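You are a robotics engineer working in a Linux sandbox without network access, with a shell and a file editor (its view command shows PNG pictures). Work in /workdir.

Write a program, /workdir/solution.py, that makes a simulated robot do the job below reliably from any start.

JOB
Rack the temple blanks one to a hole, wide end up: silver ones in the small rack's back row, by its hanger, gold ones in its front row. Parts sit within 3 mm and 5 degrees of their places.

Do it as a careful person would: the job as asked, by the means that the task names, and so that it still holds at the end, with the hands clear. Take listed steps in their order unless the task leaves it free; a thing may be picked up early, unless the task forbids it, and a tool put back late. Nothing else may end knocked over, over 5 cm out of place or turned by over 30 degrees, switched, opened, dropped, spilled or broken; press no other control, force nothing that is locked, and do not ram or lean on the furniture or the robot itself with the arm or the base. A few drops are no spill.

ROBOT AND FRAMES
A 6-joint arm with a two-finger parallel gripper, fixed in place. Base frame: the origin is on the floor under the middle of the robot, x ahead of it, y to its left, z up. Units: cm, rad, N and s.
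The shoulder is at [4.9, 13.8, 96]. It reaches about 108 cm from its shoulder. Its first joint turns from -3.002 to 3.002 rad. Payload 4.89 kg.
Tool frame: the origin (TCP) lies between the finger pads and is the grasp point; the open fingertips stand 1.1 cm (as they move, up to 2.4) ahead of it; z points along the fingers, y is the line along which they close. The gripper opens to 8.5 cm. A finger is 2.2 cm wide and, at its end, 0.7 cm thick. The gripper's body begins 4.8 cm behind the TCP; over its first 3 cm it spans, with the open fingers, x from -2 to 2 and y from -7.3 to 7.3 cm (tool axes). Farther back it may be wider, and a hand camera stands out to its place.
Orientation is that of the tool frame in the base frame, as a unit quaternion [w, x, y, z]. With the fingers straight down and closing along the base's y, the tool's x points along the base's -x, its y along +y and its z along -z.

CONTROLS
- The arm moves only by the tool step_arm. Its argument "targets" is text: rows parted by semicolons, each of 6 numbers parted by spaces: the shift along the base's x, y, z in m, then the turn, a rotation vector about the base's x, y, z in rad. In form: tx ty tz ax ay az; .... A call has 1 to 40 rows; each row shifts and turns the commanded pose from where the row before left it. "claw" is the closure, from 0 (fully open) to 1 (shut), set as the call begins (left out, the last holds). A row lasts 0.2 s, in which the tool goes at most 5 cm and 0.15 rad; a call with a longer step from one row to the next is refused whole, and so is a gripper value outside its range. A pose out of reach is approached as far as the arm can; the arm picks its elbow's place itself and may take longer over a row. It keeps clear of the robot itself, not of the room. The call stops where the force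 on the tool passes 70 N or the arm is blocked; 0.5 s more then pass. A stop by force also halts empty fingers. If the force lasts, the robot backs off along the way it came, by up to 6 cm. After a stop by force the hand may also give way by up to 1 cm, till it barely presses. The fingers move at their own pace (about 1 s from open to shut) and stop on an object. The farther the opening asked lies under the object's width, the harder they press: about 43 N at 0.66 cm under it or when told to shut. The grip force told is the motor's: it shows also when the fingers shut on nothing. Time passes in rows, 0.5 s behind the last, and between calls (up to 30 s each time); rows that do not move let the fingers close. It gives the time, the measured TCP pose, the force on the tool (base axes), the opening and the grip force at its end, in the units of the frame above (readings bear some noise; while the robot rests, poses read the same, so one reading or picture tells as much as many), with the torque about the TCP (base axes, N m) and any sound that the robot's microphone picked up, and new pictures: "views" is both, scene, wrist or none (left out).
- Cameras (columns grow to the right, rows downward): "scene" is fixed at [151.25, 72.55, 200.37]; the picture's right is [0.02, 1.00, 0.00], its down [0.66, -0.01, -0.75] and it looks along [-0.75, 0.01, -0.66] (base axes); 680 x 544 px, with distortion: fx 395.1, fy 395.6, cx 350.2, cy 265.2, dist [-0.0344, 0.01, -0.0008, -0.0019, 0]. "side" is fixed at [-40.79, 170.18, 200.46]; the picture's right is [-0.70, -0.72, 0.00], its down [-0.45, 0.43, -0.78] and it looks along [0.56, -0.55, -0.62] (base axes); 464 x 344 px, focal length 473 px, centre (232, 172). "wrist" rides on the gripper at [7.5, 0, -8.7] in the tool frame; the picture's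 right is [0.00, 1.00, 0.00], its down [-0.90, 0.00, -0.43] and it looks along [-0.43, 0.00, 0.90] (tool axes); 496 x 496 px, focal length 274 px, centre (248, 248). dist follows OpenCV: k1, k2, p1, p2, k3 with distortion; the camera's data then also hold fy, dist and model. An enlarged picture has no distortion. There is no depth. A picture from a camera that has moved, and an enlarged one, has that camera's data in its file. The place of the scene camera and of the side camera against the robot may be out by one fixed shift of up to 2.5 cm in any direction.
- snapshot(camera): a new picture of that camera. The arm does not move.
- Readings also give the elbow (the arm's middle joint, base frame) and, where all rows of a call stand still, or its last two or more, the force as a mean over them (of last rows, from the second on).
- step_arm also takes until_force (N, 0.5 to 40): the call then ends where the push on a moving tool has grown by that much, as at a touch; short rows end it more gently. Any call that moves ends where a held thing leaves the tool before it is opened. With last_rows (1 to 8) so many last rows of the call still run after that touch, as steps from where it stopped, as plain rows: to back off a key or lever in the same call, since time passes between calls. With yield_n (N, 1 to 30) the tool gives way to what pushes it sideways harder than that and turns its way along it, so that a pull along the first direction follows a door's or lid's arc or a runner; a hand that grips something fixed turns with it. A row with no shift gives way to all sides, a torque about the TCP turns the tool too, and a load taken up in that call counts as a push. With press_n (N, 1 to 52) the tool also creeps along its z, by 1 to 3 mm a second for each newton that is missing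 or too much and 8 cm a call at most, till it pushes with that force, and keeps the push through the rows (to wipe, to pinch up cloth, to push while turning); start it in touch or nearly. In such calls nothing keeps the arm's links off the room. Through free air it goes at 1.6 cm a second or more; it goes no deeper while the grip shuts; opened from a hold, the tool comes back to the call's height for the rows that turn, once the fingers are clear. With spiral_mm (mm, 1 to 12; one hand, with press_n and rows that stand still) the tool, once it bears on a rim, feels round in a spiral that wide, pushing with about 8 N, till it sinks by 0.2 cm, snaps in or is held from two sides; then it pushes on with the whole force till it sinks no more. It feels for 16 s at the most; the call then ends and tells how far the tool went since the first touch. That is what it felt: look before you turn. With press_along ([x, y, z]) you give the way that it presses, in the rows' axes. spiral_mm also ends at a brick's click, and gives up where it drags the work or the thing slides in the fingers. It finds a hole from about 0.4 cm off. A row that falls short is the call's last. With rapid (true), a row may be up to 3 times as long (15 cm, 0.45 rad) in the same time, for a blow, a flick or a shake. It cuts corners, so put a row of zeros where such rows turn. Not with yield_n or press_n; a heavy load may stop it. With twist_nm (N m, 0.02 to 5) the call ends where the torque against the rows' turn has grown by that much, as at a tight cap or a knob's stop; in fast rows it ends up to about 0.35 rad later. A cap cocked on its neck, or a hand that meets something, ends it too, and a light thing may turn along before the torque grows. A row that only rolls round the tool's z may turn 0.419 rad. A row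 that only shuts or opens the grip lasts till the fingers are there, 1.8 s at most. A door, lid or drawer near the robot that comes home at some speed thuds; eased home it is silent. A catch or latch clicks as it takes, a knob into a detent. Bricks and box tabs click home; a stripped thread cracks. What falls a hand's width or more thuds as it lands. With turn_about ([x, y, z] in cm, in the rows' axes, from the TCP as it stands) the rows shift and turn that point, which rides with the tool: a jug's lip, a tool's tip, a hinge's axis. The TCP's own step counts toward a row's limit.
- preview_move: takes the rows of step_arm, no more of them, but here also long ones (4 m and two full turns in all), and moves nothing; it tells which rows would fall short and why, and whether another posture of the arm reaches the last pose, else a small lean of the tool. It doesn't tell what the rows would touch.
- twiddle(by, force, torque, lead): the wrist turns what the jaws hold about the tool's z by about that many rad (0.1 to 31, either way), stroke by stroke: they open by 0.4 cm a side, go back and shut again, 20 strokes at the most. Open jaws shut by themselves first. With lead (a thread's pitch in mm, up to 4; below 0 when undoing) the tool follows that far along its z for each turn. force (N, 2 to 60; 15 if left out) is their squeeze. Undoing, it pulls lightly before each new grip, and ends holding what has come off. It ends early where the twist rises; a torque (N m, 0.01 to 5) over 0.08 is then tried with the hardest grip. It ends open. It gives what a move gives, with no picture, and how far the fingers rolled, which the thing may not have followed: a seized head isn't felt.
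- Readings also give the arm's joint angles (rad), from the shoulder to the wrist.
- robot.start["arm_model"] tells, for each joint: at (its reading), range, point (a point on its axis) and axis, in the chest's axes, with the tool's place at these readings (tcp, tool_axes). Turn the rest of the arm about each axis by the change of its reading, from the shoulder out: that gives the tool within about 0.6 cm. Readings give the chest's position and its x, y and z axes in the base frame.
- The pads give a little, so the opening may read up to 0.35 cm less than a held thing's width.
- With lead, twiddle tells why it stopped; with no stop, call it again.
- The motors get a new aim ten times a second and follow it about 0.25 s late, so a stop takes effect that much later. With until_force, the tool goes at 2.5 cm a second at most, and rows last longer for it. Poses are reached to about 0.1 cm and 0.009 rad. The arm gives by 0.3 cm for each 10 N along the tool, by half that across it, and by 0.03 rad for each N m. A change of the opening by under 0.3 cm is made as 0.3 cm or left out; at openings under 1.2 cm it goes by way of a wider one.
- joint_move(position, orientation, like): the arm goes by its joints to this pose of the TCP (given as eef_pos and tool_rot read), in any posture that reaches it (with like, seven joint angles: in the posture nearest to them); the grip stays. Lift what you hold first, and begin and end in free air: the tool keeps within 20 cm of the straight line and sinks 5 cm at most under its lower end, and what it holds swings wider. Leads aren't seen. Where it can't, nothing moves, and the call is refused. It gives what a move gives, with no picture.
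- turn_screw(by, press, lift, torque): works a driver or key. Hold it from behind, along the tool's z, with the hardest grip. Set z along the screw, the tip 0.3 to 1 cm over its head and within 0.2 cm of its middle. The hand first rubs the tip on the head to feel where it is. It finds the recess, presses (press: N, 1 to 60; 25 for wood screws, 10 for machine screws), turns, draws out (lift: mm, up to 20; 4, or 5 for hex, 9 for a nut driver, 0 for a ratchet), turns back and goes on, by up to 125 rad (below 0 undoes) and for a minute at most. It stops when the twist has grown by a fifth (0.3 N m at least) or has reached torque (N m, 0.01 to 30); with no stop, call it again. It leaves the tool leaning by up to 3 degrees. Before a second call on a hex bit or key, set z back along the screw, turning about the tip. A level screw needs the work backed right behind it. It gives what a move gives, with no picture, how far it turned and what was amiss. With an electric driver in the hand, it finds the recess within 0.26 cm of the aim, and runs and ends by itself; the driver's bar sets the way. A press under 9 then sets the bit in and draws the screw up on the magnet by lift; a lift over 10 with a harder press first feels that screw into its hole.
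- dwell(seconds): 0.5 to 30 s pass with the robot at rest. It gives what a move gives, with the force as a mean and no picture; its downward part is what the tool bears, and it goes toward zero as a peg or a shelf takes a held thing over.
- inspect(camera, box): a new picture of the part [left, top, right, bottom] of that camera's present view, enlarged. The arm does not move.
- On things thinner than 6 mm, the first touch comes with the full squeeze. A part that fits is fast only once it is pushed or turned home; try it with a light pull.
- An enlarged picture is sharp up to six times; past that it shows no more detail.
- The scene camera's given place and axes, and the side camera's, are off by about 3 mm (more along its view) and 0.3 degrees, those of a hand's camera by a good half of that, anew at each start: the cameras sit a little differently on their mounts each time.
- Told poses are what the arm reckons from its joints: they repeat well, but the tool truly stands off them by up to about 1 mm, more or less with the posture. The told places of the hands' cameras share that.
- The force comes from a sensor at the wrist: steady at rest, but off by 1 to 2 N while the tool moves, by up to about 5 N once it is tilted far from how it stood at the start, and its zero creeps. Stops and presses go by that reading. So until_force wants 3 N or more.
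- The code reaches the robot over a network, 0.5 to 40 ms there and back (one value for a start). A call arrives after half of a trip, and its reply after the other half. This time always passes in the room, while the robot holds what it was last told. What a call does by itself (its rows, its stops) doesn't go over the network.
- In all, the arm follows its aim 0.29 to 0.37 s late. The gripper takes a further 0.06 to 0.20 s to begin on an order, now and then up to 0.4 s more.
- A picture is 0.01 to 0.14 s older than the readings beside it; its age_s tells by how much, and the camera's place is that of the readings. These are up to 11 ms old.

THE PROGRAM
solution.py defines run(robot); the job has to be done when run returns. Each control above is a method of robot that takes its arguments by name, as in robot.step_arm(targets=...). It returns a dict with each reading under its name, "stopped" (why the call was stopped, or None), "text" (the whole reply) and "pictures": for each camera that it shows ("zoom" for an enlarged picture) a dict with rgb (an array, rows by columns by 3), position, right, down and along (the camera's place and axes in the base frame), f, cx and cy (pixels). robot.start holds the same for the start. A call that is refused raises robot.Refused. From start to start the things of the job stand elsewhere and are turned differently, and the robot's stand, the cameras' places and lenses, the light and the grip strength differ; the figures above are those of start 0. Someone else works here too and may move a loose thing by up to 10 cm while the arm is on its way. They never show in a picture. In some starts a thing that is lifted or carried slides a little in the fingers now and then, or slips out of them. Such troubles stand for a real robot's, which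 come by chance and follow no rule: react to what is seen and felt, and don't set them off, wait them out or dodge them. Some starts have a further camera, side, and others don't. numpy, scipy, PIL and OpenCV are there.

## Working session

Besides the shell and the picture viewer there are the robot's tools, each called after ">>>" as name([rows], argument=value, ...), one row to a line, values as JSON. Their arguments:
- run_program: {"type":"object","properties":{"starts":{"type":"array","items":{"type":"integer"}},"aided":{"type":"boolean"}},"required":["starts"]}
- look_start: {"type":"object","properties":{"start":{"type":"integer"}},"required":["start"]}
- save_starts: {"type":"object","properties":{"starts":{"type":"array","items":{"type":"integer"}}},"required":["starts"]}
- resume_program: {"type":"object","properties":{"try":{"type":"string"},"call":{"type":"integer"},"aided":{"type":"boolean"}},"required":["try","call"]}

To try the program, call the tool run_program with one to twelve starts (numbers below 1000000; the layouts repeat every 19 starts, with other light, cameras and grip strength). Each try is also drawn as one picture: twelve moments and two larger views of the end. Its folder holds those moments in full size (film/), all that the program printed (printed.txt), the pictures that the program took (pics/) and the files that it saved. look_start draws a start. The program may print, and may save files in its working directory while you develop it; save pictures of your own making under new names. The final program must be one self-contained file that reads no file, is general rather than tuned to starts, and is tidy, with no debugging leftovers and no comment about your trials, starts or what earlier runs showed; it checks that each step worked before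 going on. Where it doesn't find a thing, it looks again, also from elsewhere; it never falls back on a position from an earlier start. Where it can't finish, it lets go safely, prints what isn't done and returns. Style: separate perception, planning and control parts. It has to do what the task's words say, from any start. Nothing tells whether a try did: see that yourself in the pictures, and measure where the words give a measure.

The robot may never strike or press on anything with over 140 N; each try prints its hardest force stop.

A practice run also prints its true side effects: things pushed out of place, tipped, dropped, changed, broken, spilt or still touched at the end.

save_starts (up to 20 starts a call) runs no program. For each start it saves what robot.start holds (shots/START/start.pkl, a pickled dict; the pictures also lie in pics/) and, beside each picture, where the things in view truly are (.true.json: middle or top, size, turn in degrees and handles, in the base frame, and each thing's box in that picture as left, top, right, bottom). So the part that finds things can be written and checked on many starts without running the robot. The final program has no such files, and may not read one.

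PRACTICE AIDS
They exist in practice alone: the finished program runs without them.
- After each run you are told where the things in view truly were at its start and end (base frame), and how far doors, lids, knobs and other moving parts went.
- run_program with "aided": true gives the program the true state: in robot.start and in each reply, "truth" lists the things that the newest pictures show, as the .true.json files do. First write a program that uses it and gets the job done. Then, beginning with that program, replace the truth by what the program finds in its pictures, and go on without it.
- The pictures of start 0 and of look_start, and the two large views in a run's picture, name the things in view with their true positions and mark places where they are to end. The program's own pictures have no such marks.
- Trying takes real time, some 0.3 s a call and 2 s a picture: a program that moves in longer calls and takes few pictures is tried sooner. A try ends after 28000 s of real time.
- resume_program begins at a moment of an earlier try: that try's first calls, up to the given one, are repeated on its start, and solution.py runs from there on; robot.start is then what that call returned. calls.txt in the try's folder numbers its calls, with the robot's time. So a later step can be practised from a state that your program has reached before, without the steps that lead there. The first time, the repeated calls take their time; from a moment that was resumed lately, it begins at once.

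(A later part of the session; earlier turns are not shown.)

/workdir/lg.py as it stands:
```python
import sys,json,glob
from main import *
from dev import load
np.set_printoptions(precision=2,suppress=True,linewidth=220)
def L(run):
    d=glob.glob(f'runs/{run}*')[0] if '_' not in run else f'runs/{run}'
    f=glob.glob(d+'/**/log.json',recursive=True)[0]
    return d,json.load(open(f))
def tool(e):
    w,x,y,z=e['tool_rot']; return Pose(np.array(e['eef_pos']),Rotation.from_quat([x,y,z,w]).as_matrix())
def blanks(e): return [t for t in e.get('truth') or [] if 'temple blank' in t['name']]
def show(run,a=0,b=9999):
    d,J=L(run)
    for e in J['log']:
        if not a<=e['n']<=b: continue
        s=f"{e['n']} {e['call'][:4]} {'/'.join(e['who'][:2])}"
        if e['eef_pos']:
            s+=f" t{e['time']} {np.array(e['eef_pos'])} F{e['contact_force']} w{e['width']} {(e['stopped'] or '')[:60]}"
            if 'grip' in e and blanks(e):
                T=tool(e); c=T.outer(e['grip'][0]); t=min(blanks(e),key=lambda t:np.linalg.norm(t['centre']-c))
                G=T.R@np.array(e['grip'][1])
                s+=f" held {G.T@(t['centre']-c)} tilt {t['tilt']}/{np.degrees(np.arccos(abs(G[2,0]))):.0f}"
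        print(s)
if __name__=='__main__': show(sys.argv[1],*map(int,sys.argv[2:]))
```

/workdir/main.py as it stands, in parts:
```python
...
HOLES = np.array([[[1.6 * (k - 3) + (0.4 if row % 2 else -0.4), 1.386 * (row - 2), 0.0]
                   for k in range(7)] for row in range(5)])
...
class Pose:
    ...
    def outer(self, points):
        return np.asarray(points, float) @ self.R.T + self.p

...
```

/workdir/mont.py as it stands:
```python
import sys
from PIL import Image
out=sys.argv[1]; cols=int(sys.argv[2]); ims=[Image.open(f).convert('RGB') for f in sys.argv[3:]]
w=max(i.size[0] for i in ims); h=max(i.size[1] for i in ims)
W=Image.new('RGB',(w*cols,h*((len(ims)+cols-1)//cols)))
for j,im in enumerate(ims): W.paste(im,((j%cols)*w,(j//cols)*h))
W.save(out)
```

```bash
cd /workdir; cat > pl.py <<'E'
from lg import *
def placements(run):
    d,J=L(run); log=J['log']; prev=[]
    for i,e in enumerate(log):
        if e['who'][:2]==['open_to','insert'] and 'grip' in e:
            T=tool(e); G=T@Pose(np.array(e['grip'][0]),np.array(e['grip'][1])); rack=Pose(np.array(e['rack'][0]),np.array(e['rack'][1]))
            H=rack.outer(HOLES.reshape(-1,3)); h=H[np.linalg.norm(H-G.p,axis=1).argmin()]
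            s=f"{e['n']} rack {rack.p} model: off {(G.R.T@(G.p-h))[1:]} lean {np.degrees(G.R[2,1:])} z {G.p[2]:.2f} |"
            for x in (log[i-1],e,log[i+1],log[min(i+4,len(log)-1)],log[-1]):
                B=[t for t in blanks(x) if np.linalg.norm(t['centre']-h)<1]
                s+=f" {(G.R.T@(B[0]['centre']-h))[1:]} {B[0]['tilt']};" if B else ' -;'
            print(s)
if __name__=='__main__':
    for r in sys.argv[1:]: placements(r)
E
python pl.py 007_start7 007_start20; python mont.py tmp/a.png 3 runs/007_start7/pics/0{14,20,29,32}_wrist.png $(ls runs/007_start20/pics/*wrist.png | tail -5)
```

```text
21 rack [60.18 50.24 82.97] model: off [-0.01 -0.01] lean [-0.07 -0.07] z 83.09 | [-0.09 -0.06] 0; [-0.03  0.45] 6; [-0.03  0.45] 6; [-0.03  0.45] 6; [-0.03  0.45] 6;
30 rack [63.77 60.82 83.05] model: off [-0.01  0.01] lean [-0.18 -0.11] z 83.19 | [0.01 0.05] 0; [-0.07 -0.26] 3; [-0.07 -0.26] 3; [-0.07 -0.26] 3; -;
53 rack [63.75 60.81 83.06] model: off [-0.02 -0.06] lean [-0.17  0.04] z 83.06 | [-0.01  0.09] 0; [-0.08 -0.21] 4; [-0.08 -0.21] 4; [-0.08 -0.21] 4; [-0.08 -0.21] 4;
76 rack [63.75 60.82 83.06] model: off [-0.   -0.03] lean [-0.07 -0.17] z 82.90 | [0.05 0.06] 0; [-0.02 -0.25] 3; [-0.02 -0.25] 3; [-0.02 -0.25] 3; -;
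98 rack [63.75 60.82 83.09] model: off [-0.03 -0.01] lean [-0.27  0.08] z 82.86 | [0.03 0.12] 0; [ 0.06 -0.27] 4; [ 0.06 -0.27] 4; [ 0.06 -0.27] 4; [ 0.06 -0.27] 4;
120 rack [63.73 60.84 83.07] model: off [-0.03 -0.03] lean [-0.2   0.06] z 82.88 | [-0.02  0.07] 0; [0.06 0.37] 5; [0.06 0.37] 5; [0.06 0.37] 5; [ 0.01 -0.23] 3;
142 rack [63.72 60.83 83.09] model: off [0.02 0.04] lean [0.15 0.04] z 82.95 | [0.05 0.13] 0; [-0.01 -0.28] 4; [-0.01 -0.28] 4; [-0.01 -0.28] 4; [-0.01 -0.28] 4;
165 rack [63.7  60.83 83.11] model: off [-0.02  0.03] lean [-0.06 -0.07] z 83.11 | [0.03 0.07] 0; [-0.04 -0.34] 4; [-0.04 -0.34] 4; [-0.04 -0.34] 4; [-0.04 -0.34] 4;
```

View /workdir/tmp/a.png

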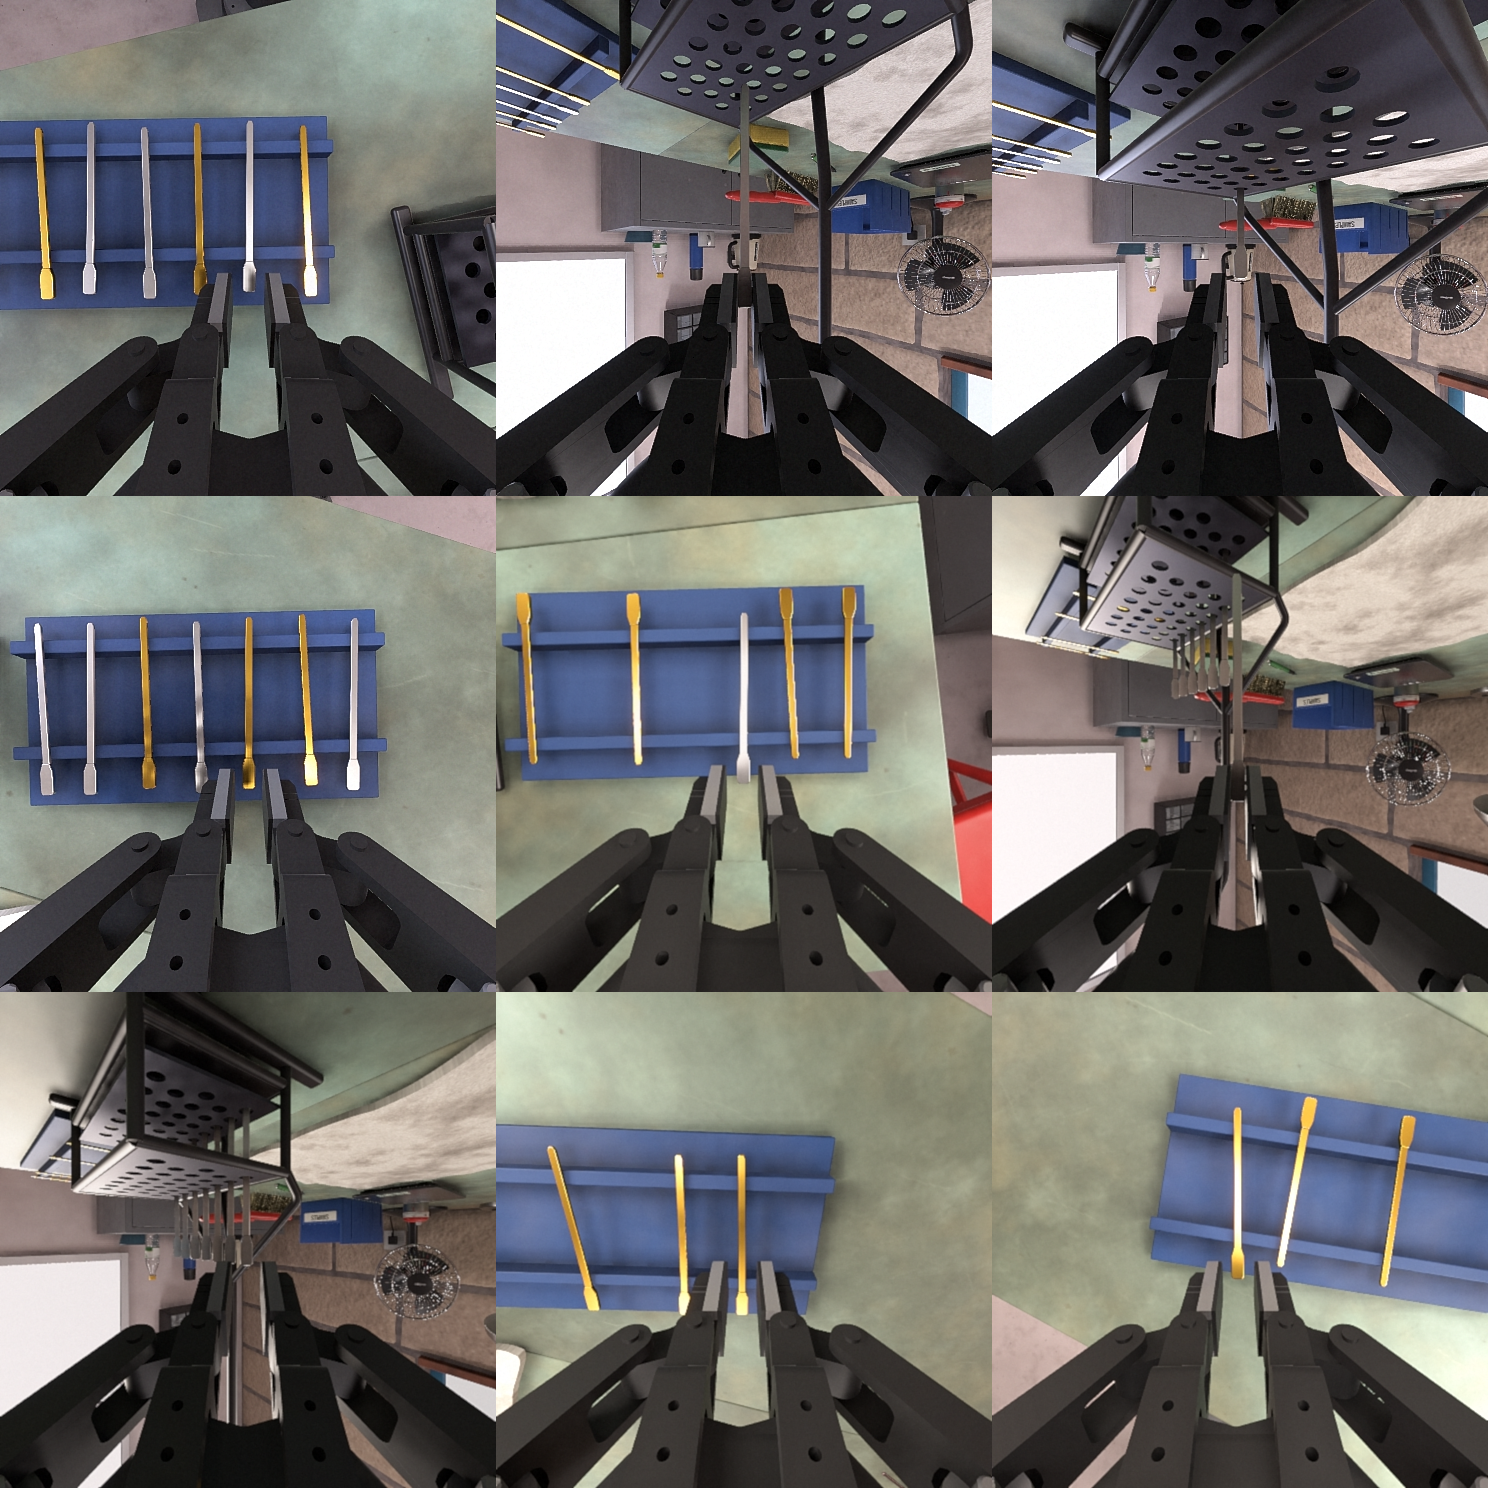

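```bash
cd /workdir && wc -l src/* && cat src/a_head.py src/b_see.py
```

```text
  109 src/a_head.py
  132 src/b_see.py
  210 src/c_see.py
    4 src/d_see.py
  318 src/e_plan.py
   96 src/f_ctl.py
  159 src/g_job.py
   59 src/z_dev.py
 1087 total
"""Rack the temple blanks, wide end up: silver in the back row, gold in the front row.

Lengths are in cm and angles in rad. The parts: geometry, perception, planning, control, the job.
"""
import itertools
from dataclasses import dataclass, replace

import cv2
import numpy as np
from scipy.ndimage import gaussian_filter1d, maximum_filter
from scipy.optimize import least_squares
from scipy.spatial.transform import Rotation

# ======================================================================================
# Geometry: the sizes of the things, and poses
# ======================================================================================

UP = np.array([0.0, 0.0, 1.0])
BENCH_GUESS = 76.0              # only to aim the first look; the height is then measured

# The hand, in the tool frame.
FULL_OPENING = 8.5
TIPS_OPEN, TIPS_SHUT = 1.1, 2.39
PAD_HALF_WIDTH = 1.1
CAMERA_PLACE = np.array([7.5, 0.0, -8.8])
CAMERA_AXES = np.array([[0.0, 1.0, 0.0], [-0.903, 0.0, -0.43], [-0.43, 0.0, 0.903]]).T

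# A blank, along its axis from its middle towards the wide end.
HALF_LENGTH, NECK = 5.2, 3.3
SHAFT_WIDTH, HEAD_WIDTH, THICKNESS = 0.45, 0.8, 0.3

# A board; the height of its ribs is over the bench.
BOARD_HALF = np.array([11.5, 6.2])
RIB_HEIGHT = 1.95
BETWEEN_RIBS = -0.65            # where a blank on a board is free between the two ribs

# The rack: x along the rows, y towards the hanger, origin amid the holes of the top plate.
PLATE_HEIGHT, HOLE_DEPTH, HOLE_RADIUS = 7.0, 5.0, 0.47
HOLES = np.array([[[1.6 * (k - 3) + (0.4 if row % 2 else -0.4), 1.386 * (row - 2), 0.0]
                   for k in range(7)] for row in range(5)])
ROW_OF = {"silver": 4, "gold": 0}
HANGER = np.array([[0, 5.25, -5], [0, 5.25, 21.2], [0, 4.6, 22.6], [0, 3.05, 23.15],
                   [0, 1.5, 22.6], [0, 0.85, 20.3]])
BRACES = np.array([[-7, 4.2, 0], [-6.8, 5.25, 1.5], [0, 5.25, 7.1], [6.8, 5.25, 1.5], [7, 4.2, 0]])


def unit(v):
    return v / np.linalg.norm(v, axis=-1, keepdims=True)


def level(v):
    return unit(v * np.array([1.0, 1.0, 0.0]))


def heading(angle):
    return np.array([np.cos(angle), np.sin(angle), 0.0])


def azimuth(v):
    return np.arctan2(v[1], v[0])


def turn(vector):
    return Rotation.from_rotvec(vector).as_matrix()


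def turn_between(start, end):
    return Rotation.from_matrix(end @ start.T).as_rotvec()


def axes_from(x, z):
    return np.stack([x, np.cross(z, x), z], axis=1)


@dataclass(frozen=True, eq=False)
class Pose:
    p: np.ndarray
    R: np.ndarray

    def __matmul__(self, other):
        return Pose(self.p + self.R @ other.p, self.R @ other.R)

    def inverse(self):
        return Pose(-self.R.T @ self.p, self.R.T)

    def outer(self, points):
        return np.asarray(points, float) @ self.R.T + self.p

    def inner(self, points):
        return (np.asarray(points, float) - self.p) @ self.R

    def moved(self, shift):
        return Pose(self.p + shift, self.R)


def flat_pose(p, yaw, pitch=0.0):
    return Pose(np.array(p, float), turn(UP * yaw) @ turn([0.0, -pitch, 0.0]))


@dataclass(frozen=True, eq=False)
class Blank:
    """Its pose has x towards the wide end and z through the flat of it."""
    pose: Pose
    colour: str

    def at(self, s):
        return self.pose.outer([s, 0.0, 0.0])


# ======================================================================================
# Perception
# ======================================================================================

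OPPONENTS = np.array([[0.2, 0.2, 0.2], [0.6, 0.0, -0.6], [-0.9, 1.8, -0.9]]) / 255


class View:
    """A picture with its camera; `offset` corrects the camera's place, in its own axes."""

    def __init__(self, picture, offset=(0.0, 0.0, 0.0)):
        self.rgb = np.asarray(picture["rgb"], np.float32)
        axes = np.stack([np.asarray(picture[k], float) for k in ("right", "down", "along")], 1)
        self.camera = Pose(np.asarray(picture["position"], float) + axes @ offset, axes)
        self.focal = np.array([picture["f"], picture.get("fy", picture["f"])])
        self.centre = np.array([picture["cx"], picture["cy"]])
        self.dist = picture.get("dist")
        self.size = np.array(self.rgb.shape[1::-1])

    def slopes(self, points):
        q = self.camera.inner(points)
        return q[..., :2] / np.maximum(q[..., 2:], 1e-3)

    def project(self, points):
        xy = self.slopes(points)
        if self.dist is not None:
            r2 = np.minimum((xy ** 2).sum(-1, keepdims=True), 2.0)
            xy = xy * (1 + self.dist[0] * r2 + self.dist[1] * r2 ** 2)
        return xy * self.focal + self.centre

    def shows(self, points):
        uv = self.project(points)
        return ((uv > 2) & (uv < self.size - 2)).all(-1)

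    def pixels(self, uv):
        uv = np.clip(uv - 0.5, -10, 10000).astype(np.float32)
        return cv2.remap(self.rgb, uv[..., 0], uv[..., 1], cv2.INTER_CUBIC,
                         borderMode=cv2.BORDER_REPLICATE).clip(0, 255)

    def colours(self, points):
        return self.pixels(self.project(points))

    def at_height(self, point, z):
        """The point of the same line of sight that has the height z."""
        sight = point - self.camera.p
        return self.camera.p + sight * (z - self.camera.p[2]) / sight[2]


def plane_grid(pose, half_x, half_y, per_cm):
    xs, ys = (np.arange(-round(h * per_cm), round(h * per_cm) + 1) / per_cm for h in (half_x, half_y))
    x, y = np.meshgrid(xs, ys)
    return pose.outer(np.dstack([x, y, np.zeros_like(x)]))


def tones(rgb):
    """Brightness (with little weight), yellowness and greenness, all as ratios."""
    r, g, b = np.moveaxis(np.log(rgb + 12.0), -1, 0)
    return np.stack([0.15 * (r + g + b), 0.8 * (r - b), 1.6 * g - 0.8 * (r + b)], -1)


def is_blue(rgb):
    r, g, b = np.moveaxis(rgb + 8.0, -1, 0)
    return (b > 1.35 * r) & (b > 1.2 * g)


def edge_profiles(view, points, outward, reach, step=0.02):
    """Edge strength across an outline, at shifts of up to `reach` from each of its points."""
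    shifts = np.arange(-reach - 3 * step, reach + 3.5 * step, step)
    across = view.colours(points[:, None] + shifts[:, None] * outward[:, None]) @ OPPONENTS.T
    slope = gaussian_filter1d(across, 1.5, axis=1, order=1)[:, 3:-3]
    return shifts[3:-3], np.linalg.norm(slope, axis=-1)


def nearest_edges(view, points, outward, reach):
    """The shift of each outline point to its edge, and a weight for it."""
    shifts, strength = edge_profiles(view, points, outward, reach)
    best = strength[:, 1:-1].argmax(1) + 1
    before, peak, after = (strength[np.arange(len(best)), best + k] for k in (-1, 0, 1))
    is_peak = (peak >= before) & (peak >= after) & view.shows(points)
    fraction = np.clip(0.5 * (after - before) / (2 * peak - before - after + 1e-9), -1, 1)
    weight = is_peak * np.minimum(peak / (0.5 * np.median(peak) + 1e-6), 1.0)
    return shifts[best] + fraction * (shifts[1] - shifts[0]), weight


def fit_outline(views, outline, start, spread, reaches):
    """Fit the parameters of `outline` (giving points and outward directions) to the views.

    Gives the parameters and, for each view and point, whether an edge lies on the outline there.
    """
    start, x = np.array(start, float), np.array(start, float)
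    for reach in reaches:
        points, outward = outline(x)
        matches = []
        for view in views:
            shift, weight = nearest_edges(view, points, outward, reach)
            matches.append((view, points + shift[:, None] * outward, weight))
        along = np.cross(outward, unit(points - views[0].camera.p))

        def errors(params):
            moved = outline(params)[0]
            parts = [(params - start) / spread]
            for view, edge, weight in matches:
                normal = unit(np.cross(along, edge - view.camera.p))
                parts.append(weight * ((moved - edge) * normal).sum(1) / 0.03)
            return np.concatenate(parts)

        result = least_squares(errors, x, loss="soft_l1", x_scale=spread, max_nfev=15)
        x = result.x
    close = np.abs(result.fun[len(x):]).reshape(len(views), -1) < 2.0
    return x, close & (np.array([weight for _, _, weight in matches]) > 0.3)


def camera_offset(view, tool, width):
    """How far the hand's camera sits from its told place, by the edges of the open pads."""
    points, outward = [], []
    for side in (-1, 1):
        y = side * width / 2
        for t in np.linspace(0, 1, 12):
            points += [[-PAD_HALF_WIDTH, y, 0.5 - 2.2 * t], [1.2 * t - 0.6, y, TIPS_OPEN],
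                       [PAD_HALF_WIDTH, y + side * 0.13, 0.4 - 2.8 * t]]
            outward += [[-1, 0, 0], [0, 0, 1], [0, -side, 0]]
    points, outward = tool.outer(points), np.array(outward) @ tool.R.T
    trials = np.array(list(itertools.product(np.arange(-0.6, 0.61, 0.06), repeat=3)))
    seen = points - (trials @ view.camera.R.T)[:, None]
    lit, dark = (np.log(view.colours(seen + k * outward) + 12.0).mean(-1) for k in (0.07, -0.07))
    contrast = (lit - dark).reshape(len(trials), -1, 3)
    score = np.minimum(np.abs(contrast[..., :2]), 0.4).sum((1, 2)) - np.maximum(contrast[..., 2], -0.4).sum(1)
    offset, on_edge = fit_outline([view], lambda x: (points - view.camera.R @ x, outward),
                                  trials[score.argmax()], np.full(3, 0.3), (0.14, 0.1))
    return offset if on_edge.mean() > 0.7 else None
```

```bash
cd /workdir && cat src/c_see.py src/d_see.py
```

```text
def clear_of_fingers(view, points):
    """Whether the hand's camera shows the points, and beyond the fingertips."""
    return view.shows(points) & (view.slopes(points)[..., 1] < 0.07)


def spot_boards(view, bench):
    """Rough middles of the blue boards within the arm's reach, from a fixed camera."""
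    grid = plane_grid(flat_pose([55, 0, bench + 1], 0), 55, 110, 2)
    reach = np.linalg.norm(grid[..., :2], axis=-1)
    blue = is_blue(view.colours(grid)) & view.shows(grid) & (reach > 40) & (reach < 110)
    density = cv2.GaussianBlur(blue.astype(np.float32), (0, 0), 8)
    spots = []
    while len(spots) < 2 and density.max() > 0.25:
        spots.append(grid.reshape(-1, 3)[density.argmax()])
        density[np.linalg.norm(grid - spots[-1], axis=-1) < 22] = 0
    return spots


def find_boards(view, centre, bench):
    """Poses of the boards that the hand's camera shows whole: x along the ribs."""
    grid = plane_grid(flat_pose([*centre[:2], bench + 1], 0), 55, 55, 4)
    seen = view.shows(grid)
    blue = (is_blue(view.colours(grid)) & seen).astype(np.uint8)
    blue = cv2.morphologyEx(blue, cv2.MORPH_OPEN, np.ones((3, 3), np.uint8))
    blue = cv2.morphologyEx(blue, cv2.MORPH_CLOSE, np.ones((7, 7), np.uint8))
    boards = []
    for contour in cv2.findContours(blue, cv2.RETR_EXTERNAL, cv2.CHAIN_APPROX_SIMPLE)[0]:
        (u, v), (w, h), degrees = cv2.minAreaRect(contour)
        half = np.array([max(w, h), min(w, h)]) / 8
        if (np.abs(half - BOARD_HALF) < 1.3).all() and cv2.contourArea(contour) > 0.7 * w * h:
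            middle = grid[0, 0] + [u / 4, v / 4, -1]
            boards.append(flat_pose(middle, np.radians(degrees + (90 if h > w else 0))))
    return boards


def blank_outline():
    """Points on the rim of a blank's upper face, and their outward directions; the ends last."""
    rim = [(s, side * SHAFT_WIDTH * 0.48, 0, side) for s in np.linspace(-4.8, 3, 14) for side in (-1, 1)]
    rim += [(s, side * HEAD_WIDTH * 0.49, 0, side) for s in np.linspace(3.9, 4.95, 4) for side in (-1, 1)]
    rim += [(-HALF_LENGTH, t, -1, 0) for t in np.linspace(-0.06, 0.06, 4)]
    rim += [(HALF_LENGTH, t, 1, 0) for t in np.linspace(-0.2, 0.2, 4)]
    rim = np.array(rim)
    return (np.column_stack([rim[:, :2], np.full(len(rim), 0.4 * THICKNESS)]),
            np.column_stack([rim[:, 2:], np.zeros(len(rim))]))


RIM, RIM_OUTWARD = blank_outline()
SHAFT_SIDES, HEAD_SIDES, TIP_END, HEAD_END = slice(0, -16), slice(-16, -8), slice(-8, -4), slice(-4, None)


def thin_lines(view, area, half_x, half_y, usable):
    """Middles and directions of lines as wide as a shaft, the most distinct first."""
    per_cm = 10
    grid = plane_grid(area, half_x, half_y, per_cm)
    image = tones(view.colours(grid))
    mask = usable(view, grid).astype(np.float32)
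    rows, columns = mask.shape
    side = int(np.hypot(rows, columns)) + 1
    best, best_angle = np.zeros_like(mask), np.zeros_like(mask)
    for degrees in range(0, 180, 3):
        matrix = cv2.getRotationMatrix2D((columns / 2, rows / 2), degrees, 1.0)
        matrix[:, 2] += ((side - columns) / 2, (side - rows) / 2)
        turned = cv2.blur(cv2.warpAffine(image, matrix, (side, side), borderMode=cv2.BORDER_REPLICATE), (7, 2))
        agreement = np.einsum("ijk,ijk->ij", turned - np.roll(turned, 6, 0), turned - np.roll(turned, -6, 0))
        ridge = np.tanh(np.sqrt(np.maximum(agreement, 0)) / 0.4) * cv2.warpAffine(mask, matrix, (side, side))
        score = cv2.warpAffine(cv2.blur(ridge, (10 * per_cm, 3)), matrix, (columns, rows),
                               flags=cv2.WARP_INVERSE_MAP | cv2.INTER_LINEAR)
        best_angle[score > best] = np.radians(degrees)
        best = np.maximum(best, score)
    peaks = np.argwhere((best == maximum_filter(best, 9)) & (best > 0.15))
    peaks = sorted(map(tuple, peaks), key=lambda peak: -best[peak])
    return [Pose(grid[peak], area.R @ turn(UP * best_angle[peak])) for peak in peaks]


def match_blank(view, line):
    """The blank's pose near a line at which its outline has the most contrast."""
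    trials = np.array(list(itertools.product(np.arange(-2.4, 2.41, 0.1), (-0.16, -0.08, 0, 0.08, 0.16))))
    shifts = np.column_stack([trials, np.zeros(len(trials))])
    best_score, best_pose = -1.0, line
    for angle in np.radians([-2, -1, 0, 1, 2, 178, 179, 180, 181, 182]):
        pose = Pose(line.p, line.R @ turn(UP * angle))
        inside, outside = (tones(view.colours(pose.outer(shifts[:, None] + RIM + k * RIM_OUTWARD)))
                           for k in (-0.12, 0.12))
        contrast = np.linalg.norm(inside - outside, axis=-1)
        score = np.sqrt(np.minimum(contrast, 0.6)).mean(1)
        if score.max() > best_score:
            best_score, best_pose = score.max(), Pose(pose.outer(shifts[score.argmax()]), pose.R)
    return best_pose


def fit_blank(views, pose, height_spread, pitch_spread=1e-3):
    """A lying blank's pose fitted to its edges, or None where the edges aren't a blank's."""
    def outline(x):
        guess = flat_pose(x[:3], x[3], x[4])
        return guess.outer(RIM), RIM_OUTWARD @ guess.R.T

    start = [*pose.p, azimuth(pose.R[:, 0]), np.arcsin(pose.R[2, 0])]
    x, on_edge = fit_outline(views, outline, start, np.array([1, 1, height_spread, 0.1, pitch_spread]),
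                             (0.2, 0.16, 0.14))
    shaft, head, tip, top = (on_edge[-1, part].mean() for part in (SHAFT_SIDES, HEAD_SIDES, TIP_END, HEAD_END))
    return flat_pose(x[:3], x[3], x[4]) if shaft > 0.6 and head >= 0.5 and max(tip, top) >= 0.5 else None


def metal_of(view, pose):
    """'gold' or 'silver' by the colour of the shaft; None for any other colour."""
    shaft = np.array([[[s, 0, THICKNESS / 2] for s in np.linspace(-4.6, 3, 30)]])
    rgb = view.colours(pose.outer(shaft))[0]
    _, yellow, green = np.median(tones(rgb), axis=0)
    if yellow > 0.24 and 0 < green < 1.3 * yellow:
        return "gold"
    if abs(yellow) <= 0.24 and abs(green) < 0.1 and np.percentile(rgb, 75) > 70:
        return "silver"
    return None


def find_blanks(view, area, half_x, half_y, usable=clear_of_fingers):
    """The blanks that lie in an area, each taken to be at the area's height."""
    blanks = []
    for line in thin_lines(view, area, half_x, half_y, usable)[:60]:
        near = [blank.pose.inner(line.p) for blank in blanks]
        if any(abs(s) < 7 and abs(t) < 0.6 for s, t, _ in near) or not metal_of(view, line):
            continue
        pose = fit_blank([view], match_blank(view, line), 0.15)
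        colour = pose and metal_of(view, pose)
        if colour and all(np.linalg.norm(pose.p - blank.pose.p) > 0.5 for blank in blanks):
            blanks.append(Blank(pose, colour))
    return blanks


def hole_map(view, plane, half_x, half_y, per_cm):
    """How much each point of a plane looks like the middle of a hole in a dark plate."""
    grid = plane_grid(plane, half_x, half_y, per_cm)
    rgb = view.colours(grid)
    plate = cv2.medianBlur(rgb.astype(np.uint8), 2 * int(1.1 * per_cm) + 1).astype(np.float32)
    ratio = np.log((cv2.GaussianBlur(rgb, (0, 0), 0.7) + 8) / (plate + 8))
    unlike = np.minimum(np.linalg.norm(ratio, axis=2) / 0.35, 1)
    radius = np.hypot(*np.mgrid[-per_cm:per_cm + 1, -per_cm:per_cm + 1]) / per_cm
    inner, middle, outer = (np.clip((HOLE_RADIUS + k - radius) * per_cm + 0.5, 0, 1) for k in (-0.2, 0, 0.2))
    kernel = (middle - inner) / (middle - inner).sum() - (outer - middle) / (outer - middle).sum()
    return grid, cv2.filter2D(unlike, -1, kernel.astype(np.float32)) * view.shows(grid)


def match_holes(view, guess, reach, yaws, per_cm):
    """The rack's pose, within `reach` of the guess, at which most holes are seen."""
    grid, response = hole_map(view, guess, reach + 7, reach + 7, per_cm)
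    response = cv2.blur(np.maximum(response, 0), (3, 3))
    margin, n = 7 * per_cm, len(response) - 14 * per_cm
    places = grid[margin:margin + n, margin:margin + n]
    preference = 1 + 0.03 * (np.linalg.norm(places - guess.p, axis=-1) < 0.6)
    best_score, best_pose = 0.0, guess
    for yaw in yaws:
        corners = np.round(HOLES.reshape(-1, 3) @ turn(UP * yaw).T * per_cm).astype(int) + margin
        score = sum(response[v:v + n, u:u + n] for u, v, _ in corners) * preference
        if score.max() > best_score:
            best_score, best_pose = score.max(), Pose(places.reshape(-1, 3)[score.argmax()], guess.R @ turn(UP * yaw))
    return best_pose


def fit_rack(view, rack):
    """The rack's pose fitted to the holes of its top plate, or None if too few are seen."""
    per_cm, window = 25, 9
    for _ in range(3):
        grid, response = hole_map(view, rack, 7, 5, per_cm)
        holes, seen = [], []
        for hole in HOLES.reshape(-1, 3):
            u, v = np.round((hole[:2] + (7, 5)) * per_cm).astype(int) - window
            patch = response[v:v + 2 * window + 1, u:u + 2 * window + 1]
            j, k = np.unravel_index(patch.argmax(), patch.shape)
            if 0 < j < 2 * window and 0 < k < 2 * window and patch[j, k] > 0.25:
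                fraction = [0.5 * (c - a) / (2 * b - a - c + 1e-9)
                            for a, b, c in (patch[j, k - 1:k + 2], patch[j - 1:j + 2, k])]
                holes.append(hole)
                seen.append(grid[v + j, u + k] + rack.R[:, :2] @ fraction / per_cm)
        if len(holes) < 12:
            return None
        slopes, distance = view.slopes(np.array(seen)), np.linalg.norm(rack.p - view.camera.p)

        def errors(x):
            return (view.slopes(flat_pose(x[:3], x[3]).outer(holes)) - slopes).ravel() * distance / 0.02

        result = least_squares(errors, [*rack.p, azimuth(rack.R[:, 0])], loss="cauchy")
        rack = flat_pose(result.x[:3], result.x[3])
    return rack if (np.hypot(*result.fun.reshape(-1, 2).T) < 3).sum() >= 12 else None


def hanger_contrast(view, rack):
    """How much darker than their sides the braces and the rod are, for this pose of the rack."""
    contrast = []
    for start, end in (BRACES[1:3], BRACES[2:4], (BRACES[2], BRACES[2] + 8 * UP)):
        points = rack.outer(np.linspace(start, end, 12))
        aside = 0.8 * unit(np.cross(points[-1] - points[0], points - view.camera.p))
        left, middle, right = np.log(view.colours(np.array([points - aside, points, points + aside])) + 8).mean(-1)
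        contrast.append(np.clip(np.minimum(left, right) - middle, 0, 0.5) * view.shows(points))
    return np.mean(contrast)


def find_rack(view, centre, bench, reach):
    """The rack, turned any way, within `reach` of a point; its hanger tells back from front."""
    guess = flat_pose([*centre[:2], bench + PLATE_HEIGHT], 0)
    rough = match_holes(view, guess, reach, np.radians(np.arange(0, 360, 3)), 8)
    other = match_holes(view, Pose(rough.p, rough.R @ turn(UP * np.pi)), 2, [0.0], 8)
    rough = max((rough, other), key=lambda rack: hanger_contrast(view, rack))
    return fit_rack(view, rough) if hanger_contrast(view, rough) > 0.15 else None


def refind_rack(view, rack):
    """The rack at or near the place where it last stood."""
    return fit_rack(view, match_holes(view, rack, 12, np.radians([0, -2, 2, -4, 4]), 10))


def fit_held(view, tool, grip):
    return grip
```

```bash
cd /workdir && cat src/e_plan.py
```

```text
# ======================================================================================
# Planning
# ======================================================================================

JOINTS = [0, 1, 3, 4, 5, 6]     # the arm's six joints among the seven readings
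NARROW, RELEASE = 1.5, 1.35     # openings: to pass between blanks, to let go in the rack
ABOVE = 4.0                     # from where a lying blank is looked at and approached
HOVER = 1.8                     # of a carried blank's tip over the rack's plate
ROOM = 1.5                      # clearance kept on the way


class Arm:
    """The arm's kinematics, in the posture (elbow up, wrist unflipped) that it starts in."""

    def __init__(self, start):
        model = start["arm_model"]
        chest = Pose(np.array(start["chest position"]), np.array(start["chest axes"]).T)
        self.rest = np.array(model["at"])[JOINTS]
        self.points = chest.outer(np.array(model["point"])[JOINTS])
        self.axes = unit(np.array(model["axis"])[JOINTS]) @ chest.R.T
        self.skews = np.cross(np.eye(3), self.axes[:, None])
        self.rest_tool = chest @ Pose(np.array(model["tcp"]), np.array(model["tool_axes"]).T)
        self.low, self.high = np.array(model["range"])[JOINTS].T + [[0.05], [-0.05]]
        self.low[2] = 0.33                      # not quite stretched
        self.low[4], self.high[4] = 0.35, 2.8   # away from the wrist's singular postures

    def chain(self, q):
        """The tool's pose, and a point on each joint's axis with its direction."""
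        angles = (q - self.rest)[:, None, None]
        turns = np.eye(3) + np.sin(angles) * self.skews + (1 - np.cos(angles)) * self.skews @ self.skews
        R, p, points, axes = np.eye(3), np.zeros(3), [], []
        for point, axis, rotation in zip(self.points, self.axes, turns):
            points.append(R @ point + p)
            axes.append(R @ axis)
            R = R @ rotation
            p = points[-1] - R @ point
        return Pose(p, R) @ self.rest_tool, np.array(points), np.array(axes)

    def converge(self, pose, q):
        for _ in range(30):
            tool, points, axes = self.chain(q)
            error = np.concatenate([pose.p - tool.p, 30 * turn_between(tool.R, pose.R)])
            if np.linalg.norm(error) < 0.02:
                return q
            jacobian = np.vstack([np.cross(axes, tool.p - points).T, 30 * axes.T])
            step = jacobian.T @ np.linalg.solve(jacobian @ jacobian.T + 0.3 * np.eye(6), error)
            q = q + step * min(1.0, 0.4 / np.abs(step).max())
            q[2] = max(q[2], 0.2)
        return None

    def solve(self, pose, near=None):
        """Joint angles for a pose, continuing from `near` if given; None if out of reach."""
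        if near is None:
            seed = self.rest + np.eye(6)[0] * (azimuth(pose.p) - azimuth(self.rest_tool.p))
            seeds = [np.append(seed[:5], roll) for roll in np.arange(-2, 2) * np.pi / 2]
            q = self.converge(pose, max(seeds, key=lambda s: np.sum(self.chain(s)[0].R * pose.R)))
            if q is not None:
                q[5] = (q[5] + np.pi) % (2 * np.pi) - np.pi
        else:
            q = self.converge(pose, near)
        return q if q is not None and (q >= self.low).all() and (q <= self.high).all() else None

    def link_beads(self, q):
        _, points, axes = self.chain(q)
        elbow, first, second, third = points[2:]
        across, down = unit(second - first), unit(third - second - axes[5] * ((third - second) @ axes[5]))
        crossing = third - axes[5] * ((third - second) @ axes[5])
        return np.vstack([beads(elbow, first, 4.4), beads(first - 2.5 * across, second, 4.4),
                          beads(second - 2.5 * down, crossing, 4.4),
                          beads(crossing - 2.5 * axes[5], crossing + 14.5 * axes[5], 4.3)])


def beads(start, end, radius):
    """A capsule as a row of spheres: x, y, z and radius."""
    count = int(np.linalg.norm(np.subtract(end, start)) / (0.6 * radius)) + 2
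    return np.column_stack([np.linspace(start, end, count), np.full(count, radius)])


def placed(pose, spheres):
    return np.column_stack([pose.outer(spheres[:, :3]), spheres[:, 3]])


def hand_beads(opening):
    """Spheres in the tool frame: those of the fingertips, and those of the rest of the hand."""
    h, back = opening / 2, (TIPS_SHUT - TIPS_OPEN) * (opening / FULL_OPENING) ** 2
    knuckle = 5.6 + 0.25 * h
    tips = [beads([x, h + 0.35, -1.0 - back], [x, h + 0.35, 2.04 - back], 0.35) for x in (-0.75, 0, 0.75)]
    tips.append(beads([0, h + 0.75, -1.5 - back], [0, h + 0.75, 1.1 - back], 0.7))
    links = [beads([0, h + 1.0, -1.2 - back], [0, h + 2.55, -2.65 - back], 0.85),
             beads([0, h + 2.55, -2.9 - back], [0, knuckle - 0.3, -6.5], 1.1),
             beads([0, knuckle - 0.3, -6.5], [0, 3, -8.35], 1.1)]
    links += [beads([x, h + 0.7, -2.3 - back], [x, 1.3, -7.5], 1.0) for x in (-1, 1)]
    body = [beads([8.2, 0, -10.3], [8.2, 0, -10.3], 2.2), beads([4, 0, -12], [8, 0, -11], 1.2),
            beads([-4, 0, -9.6], [-4, 0, -10.4], 2.6)]
    mirror = np.array([1, -1, 1, 1])
    return np.vstack(tips + [b * mirror for b in tips]), np.vstack(links + [b * mirror for b in links] + body)


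def box_gap(spheres, pose, low, high):
    local = pose.inner(spheres[:, :3])
    beyond = np.maximum(np.array(low) - local, local - np.array(high))
    distance = np.linalg.norm(np.maximum(beyond, 0), axis=1) + np.minimum(beyond.max(1), 0)
    return (distance - spheres[:, 3]).min()


def rod_gap(spheres, starts, ends, radius):
    offsets, spans = spheres[:, None, :3] - starts, ends - starts
    t = np.clip((offsets * spans).sum(-1) / (spans * spans).sum(-1), 0, 1)
    return (np.linalg.norm(offsets - t[..., None] * spans, axis=-1) - spheres[:, 3:]).min() - radius


class Cell:
    """What is known of the workplace."""

    def __init__(self):
        self.bench = BENCH_GUESS
        self.rack = None
        self.boards = []
        self.lying = []                         # blanks still to be racked
        self.lanes = []                         # poses in which a blank rests on a board's ribs
        self.filled = set()                     # (row, place) of the racked blanks

    def hole(self, slot):
        return self.rack.outer(HOLES[slot])

    def rack_gap(self, spheres):
        if self.rack is None:
            return (spheres[:, 2] - spheres[:, 3]).min() - (self.bench + PLATE_HEIGHT + HANGER[:, 2].max())
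        hanger, braces = self.rack.outer(HANGER), self.rack.outer(BRACES)
        return min(box_gap(spheres, self.rack, [-7.5, -4.7, -PLATE_HEIGHT], [7.5, 4.7, 0.2]),
                   box_gap(spheres, self.rack, [-7.6, -6.2, -PLATE_HEIGHT], [7.6, 7.4, 1.2 - PLATE_HEIGHT]),
                   rod_gap(spheres, hanger[:-1], hanger[1:], 0.38), rod_gap(spheres, braces[:-1], braces[1:], 0.25))

    def low_gap(self, spheres):
        """To the bench, the boards with the blanks on them, and the racked blanks."""
        gaps = [(spheres[:, 2] - spheres[:, 3]).min() - self.bench]
        gaps += [box_gap(spheres, board, [*-BOARD_HALF, 0], [*BOARD_HALF, RIB_HEIGHT + THICKNESS])
                 for board in self.boards]
        if self.filled:
            feet = np.array([self.hole(slot) for slot in self.filled])
            gaps.append(rod_gap(spheres, feet, feet + UP * (2 * HALF_LENGTH - HOLE_DEPTH - 0.4), 0.5))
        return min(gaps)


def grip_pose(lean, along, depth):
    """A blank's pose in the tool frame, its tip on the camera's side and `lean` ahead.

    The tool's axis meets it at `along`, `depth` behind the fingertips.
    """
    c, s = np.cos(lean), np.sin(lean)
    axes = axes_from(np.array([-c, 0, -s]), np.array([s, 0, -c]))
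    return Pose(np.array([0, 0, TIPS_SHUT - depth]) - along * axes[:, 0], axes)


def rolled(pose, angle):
    return Pose(pose.p, pose.R @ turn([angle, 0.0, 0.0]))


def head_grip(lean):
    return grip_pose(lean, 4.7, 0.72 - 0.5 * np.sin(lean))


def looking(place, target, forward):
    """The tool's pose that puts its camera at `place`, with the fingers towards `forward`."""
    along = unit(target - place)
    down = unit(forward - along * (forward @ along))
    axes = axes_from(np.cross(down, along), along) @ CAMERA_AXES.T
    return Pose(place - axes @ CAMERA_PLACE, axes)


class Planner:
    def __init__(self, arm, cell):
        self.arm, self.cell = arm, cell

    def gap(self, pose, q, shape):
        """The clearance of the whole arm; `shape` holds the spheres that ride with the tool."""
        spheres = np.vstack([placed(pose, shape), self.arm.link_beads(q)])
        return min(self.cell.rack_gap(spheres), self.cell.low_gap(spheres))

    @staticmethod
    def shape(opening, grip=None):
        held = [] if grip is None else [placed(grip, beads([-4.8, 0, 0], [4.8, 0, 0], 0.4))]
        return np.vstack([*hand_beads(opening), *held])

    def work_margin(self, poses, opening):
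        """How well the arm fits at poses in which the fingertips are at work; below 0 it doesn't."""
        tips, rest = hand_beads(opening)
        q, margin = None, np.inf
        for pose in poses:
            q = self.arm.solve(pose, q)
            if q is None:
                return -np.inf
            links = self.arm.link_beads(q)
            margin = min(margin, self.cell.rack_gap(placed(pose, tips)) - 0.2,
                         self.cell.rack_gap(placed(pose, rest)) - 0.6, self.cell.low_gap(placed(pose, rest)) - 0.3,
                         self.cell.rack_gap(links) - 1.2, self.cell.low_gap(links) - 1.2)
        return margin

    def leg(self, start, end, shape, need):
        """Poses from one set of joint angles to another with the TCP on a line; None if not clear."""
        a, b = self.arm.chain(start)[0], self.arm.chain(end)[0]
        count = int(max(np.linalg.norm(b.p - a.p) / 2.0, np.abs(end - start).max() / 0.1)) + 1
        poses = []
        for t in np.arange(1, count + 1) / count:
            guide = start + t * (end - start)
            pose = Pose(a.p + t * (b.p - a.p), self.arm.chain(guide)[0].R)
            q = self.arm.solve(pose, guide)
            if q is None or self.gap(pose, q, shape) < need:
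                return None
            poses.append(pose)
        return poses

    def route(self, q, goal, opening, grip=None):
        """The shortest clear way to a pose, as legs of poses, with up to two stops between."""
        shape, here, end = self.shape(opening, grip), self.arm.chain(q)[0], self.arm.solve(goal)
        if end is None:
            return None
        need = min(ROOM, self.gap(here, q, shape) - 0.1, self.gap(goal, end, shape) - 0.1)
        retreats = [(0, 4), (4, 1), (4, 7), (9, 3), (9, 12), (15, 7), (15, 20), (24, 14), (24, 28)]

        def stops(pose, joints):
            poses = [pose.moved(UP * up - level(pose.p) * back) for back, up in retreats]
            options = [(pose, joints)] + [(p, self.arm.solve(p, joints)) for p in poses]
            return [(p.p, j) for p, j in options if j is not None and (j is joints or self.gap(p, j, shape) >= need)]

        first, last, legs = stops(here, q), stops(goal, end), {}

        def length(pair):
            corners = [here.p, first[pair[0]][0], last[pair[1]][0], goal.p]
            return np.linalg.norm(np.diff(corners, axis=0), axis=1).sum() + 3 * np.count_nonzero(pair)

        for i, j in sorted(itertools.product(range(len(first)), range(len(last))), key=length):
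            joints = [q] + [first[i][1]] * (i > 0) + [last[j][1]] * (j > 0) + [end]
            way = []
            for a, b in zip(joints, joints[1:]):
                key = (a.tobytes(), b.tobytes())
                if key not in legs:
                    legs[key] = self.leg(a, b, shape, need)
                if legs[key] is None:
                    break
                way.append(legs[key])
            else:
                return way[:-1] + [way[-1][:-1] + [goal]]
        return None

    def viewpoint(self, target, forward, heights):
        """A pose that shows a point from above and in front, ahead of the fingers."""
        shape = self.shape(FULL_OPENING)
        for slant, height in itertools.product((0.3, 0.45, 0.6, 0.8, 1.0, 1.3), heights):
            place = target + height * (UP - slant * forward)
            pose = looking(place, place + turn(np.cross(forward, UP) * 0.2) @ (target - place), forward)
            q = self.arm.solve(pose)
            if q is not None and self.gap(pose, q, shape) > ROOM:
                return pose
        return None

    def seat(self, slot, swing):
        """A blank's pose in a hole, its flat turned by `swing` from the rack's front."""
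        forward = self.cell.rack.R @ np.array([np.sin(swing), np.cos(swing), 0.0])
        return Pose(self.cell.hole(slot) + UP * (HALF_LENGTH - HOLE_DEPTH), axes_from(UP, -forward))

    def insertion(self, slot, grip):
        """The swing and the standoff with which a blank so held can go into a hole, or None.

        The hand comes slantwise from the row's empty end, so that its fingers end short of the
        neighbour.
        """
        swings = (50, 46, 42) if slot[0] == ROW_OF["silver"] else (55, 50, 46, 60, 42)
        for swing in np.radians(swings):
            seat = self.seat(slot, swing)
            low, back = seat @ grip.inverse(), seat.R[:, 2]
            high = low.moved(UP * (HOLE_DEPTH + HOVER))
            if self.work_margin([high, low.moved(UP * 3.5), low, low.moved(back * 2.5)], RELEASE) < 0:
                continue
            for standoff in (6.0, 3.0, 0.0):
                hover = high.moved(back * standoff)
                q = self.arm.solve(hover)
                if q is not None and self.gap(hover, q, self.shape(HEAD_WIDTH, grip)) > 0.7:
                    return swing, standoff
        return None

    def can_pick(self, pose, grip):
        tool = pose @ grip.inverse()
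        return self.work_margin([tool.moved(UP * ABOVE), tool], NARROW) >= 0

    def direct_grip(self, pose, slot):
        """A grip on the wide end that both takes the blank from the ribs and racks it, or None."""
        for lean in np.radians((25, 28, 22, 31, 19, 35)):
            if self.can_pick(pose, head_grip(lean)) and self.insertion(slot, head_grip(lean)):
                return head_grip(lean)
        return None

    def staging(self, blank, slot, depth):
        """A grip on the shaft, and where on a board to lay the blank for a direct grip; or None."""
        others = [other.pose.outer(np.linspace([-5, 0, 0], [5, 0, 0], 11))
                  for other in self.cell.lying if other is not blank]
        lanes = [lane for lane in self.cell.lanes
                 if not any((np.abs(lane.inner(points)[:, :2]) < (8, 2.3)).all(1).any() for points in others)]
        places = []
        for lane in sorted(lanes, key=lambda lane: np.linalg.norm(lane.p - blank.pose.p)):
            between = Pose(lane.outer([BETWEEN_RIBS, 0, 0]), lane.R)
            for degrees in (0, 180, 173, 187, 168, 192):
                places.append(between @ flat_pose(np.zeros(3), np.radians(degrees)) @ flat_pose([-BETWEEN_RIBS, 0, 0], 0))
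        usable = {}
        for roll, lean, flip in itertools.product(np.radians((0, 12, -12, 24, -24)),
                                                  np.radians((0, -10, 10, -20, 20, -30, 30, -40)), (0.0, np.pi)):
            grip = grip_pose(lean, 0.0, depth) @ flat_pose(np.zeros(3), flip)
            if not self.can_pick(rolled(blank.pose, roll), grip):
                continue
            for index, place in enumerate(places):
                if usable.get(index, True) and self.can_pick(place, grip):
                    if index not in usable:
                        usable[index] = self.direct_grip(place, slot) is not None
                    if usable[index]:
                        return grip, roll, place
        return None
```

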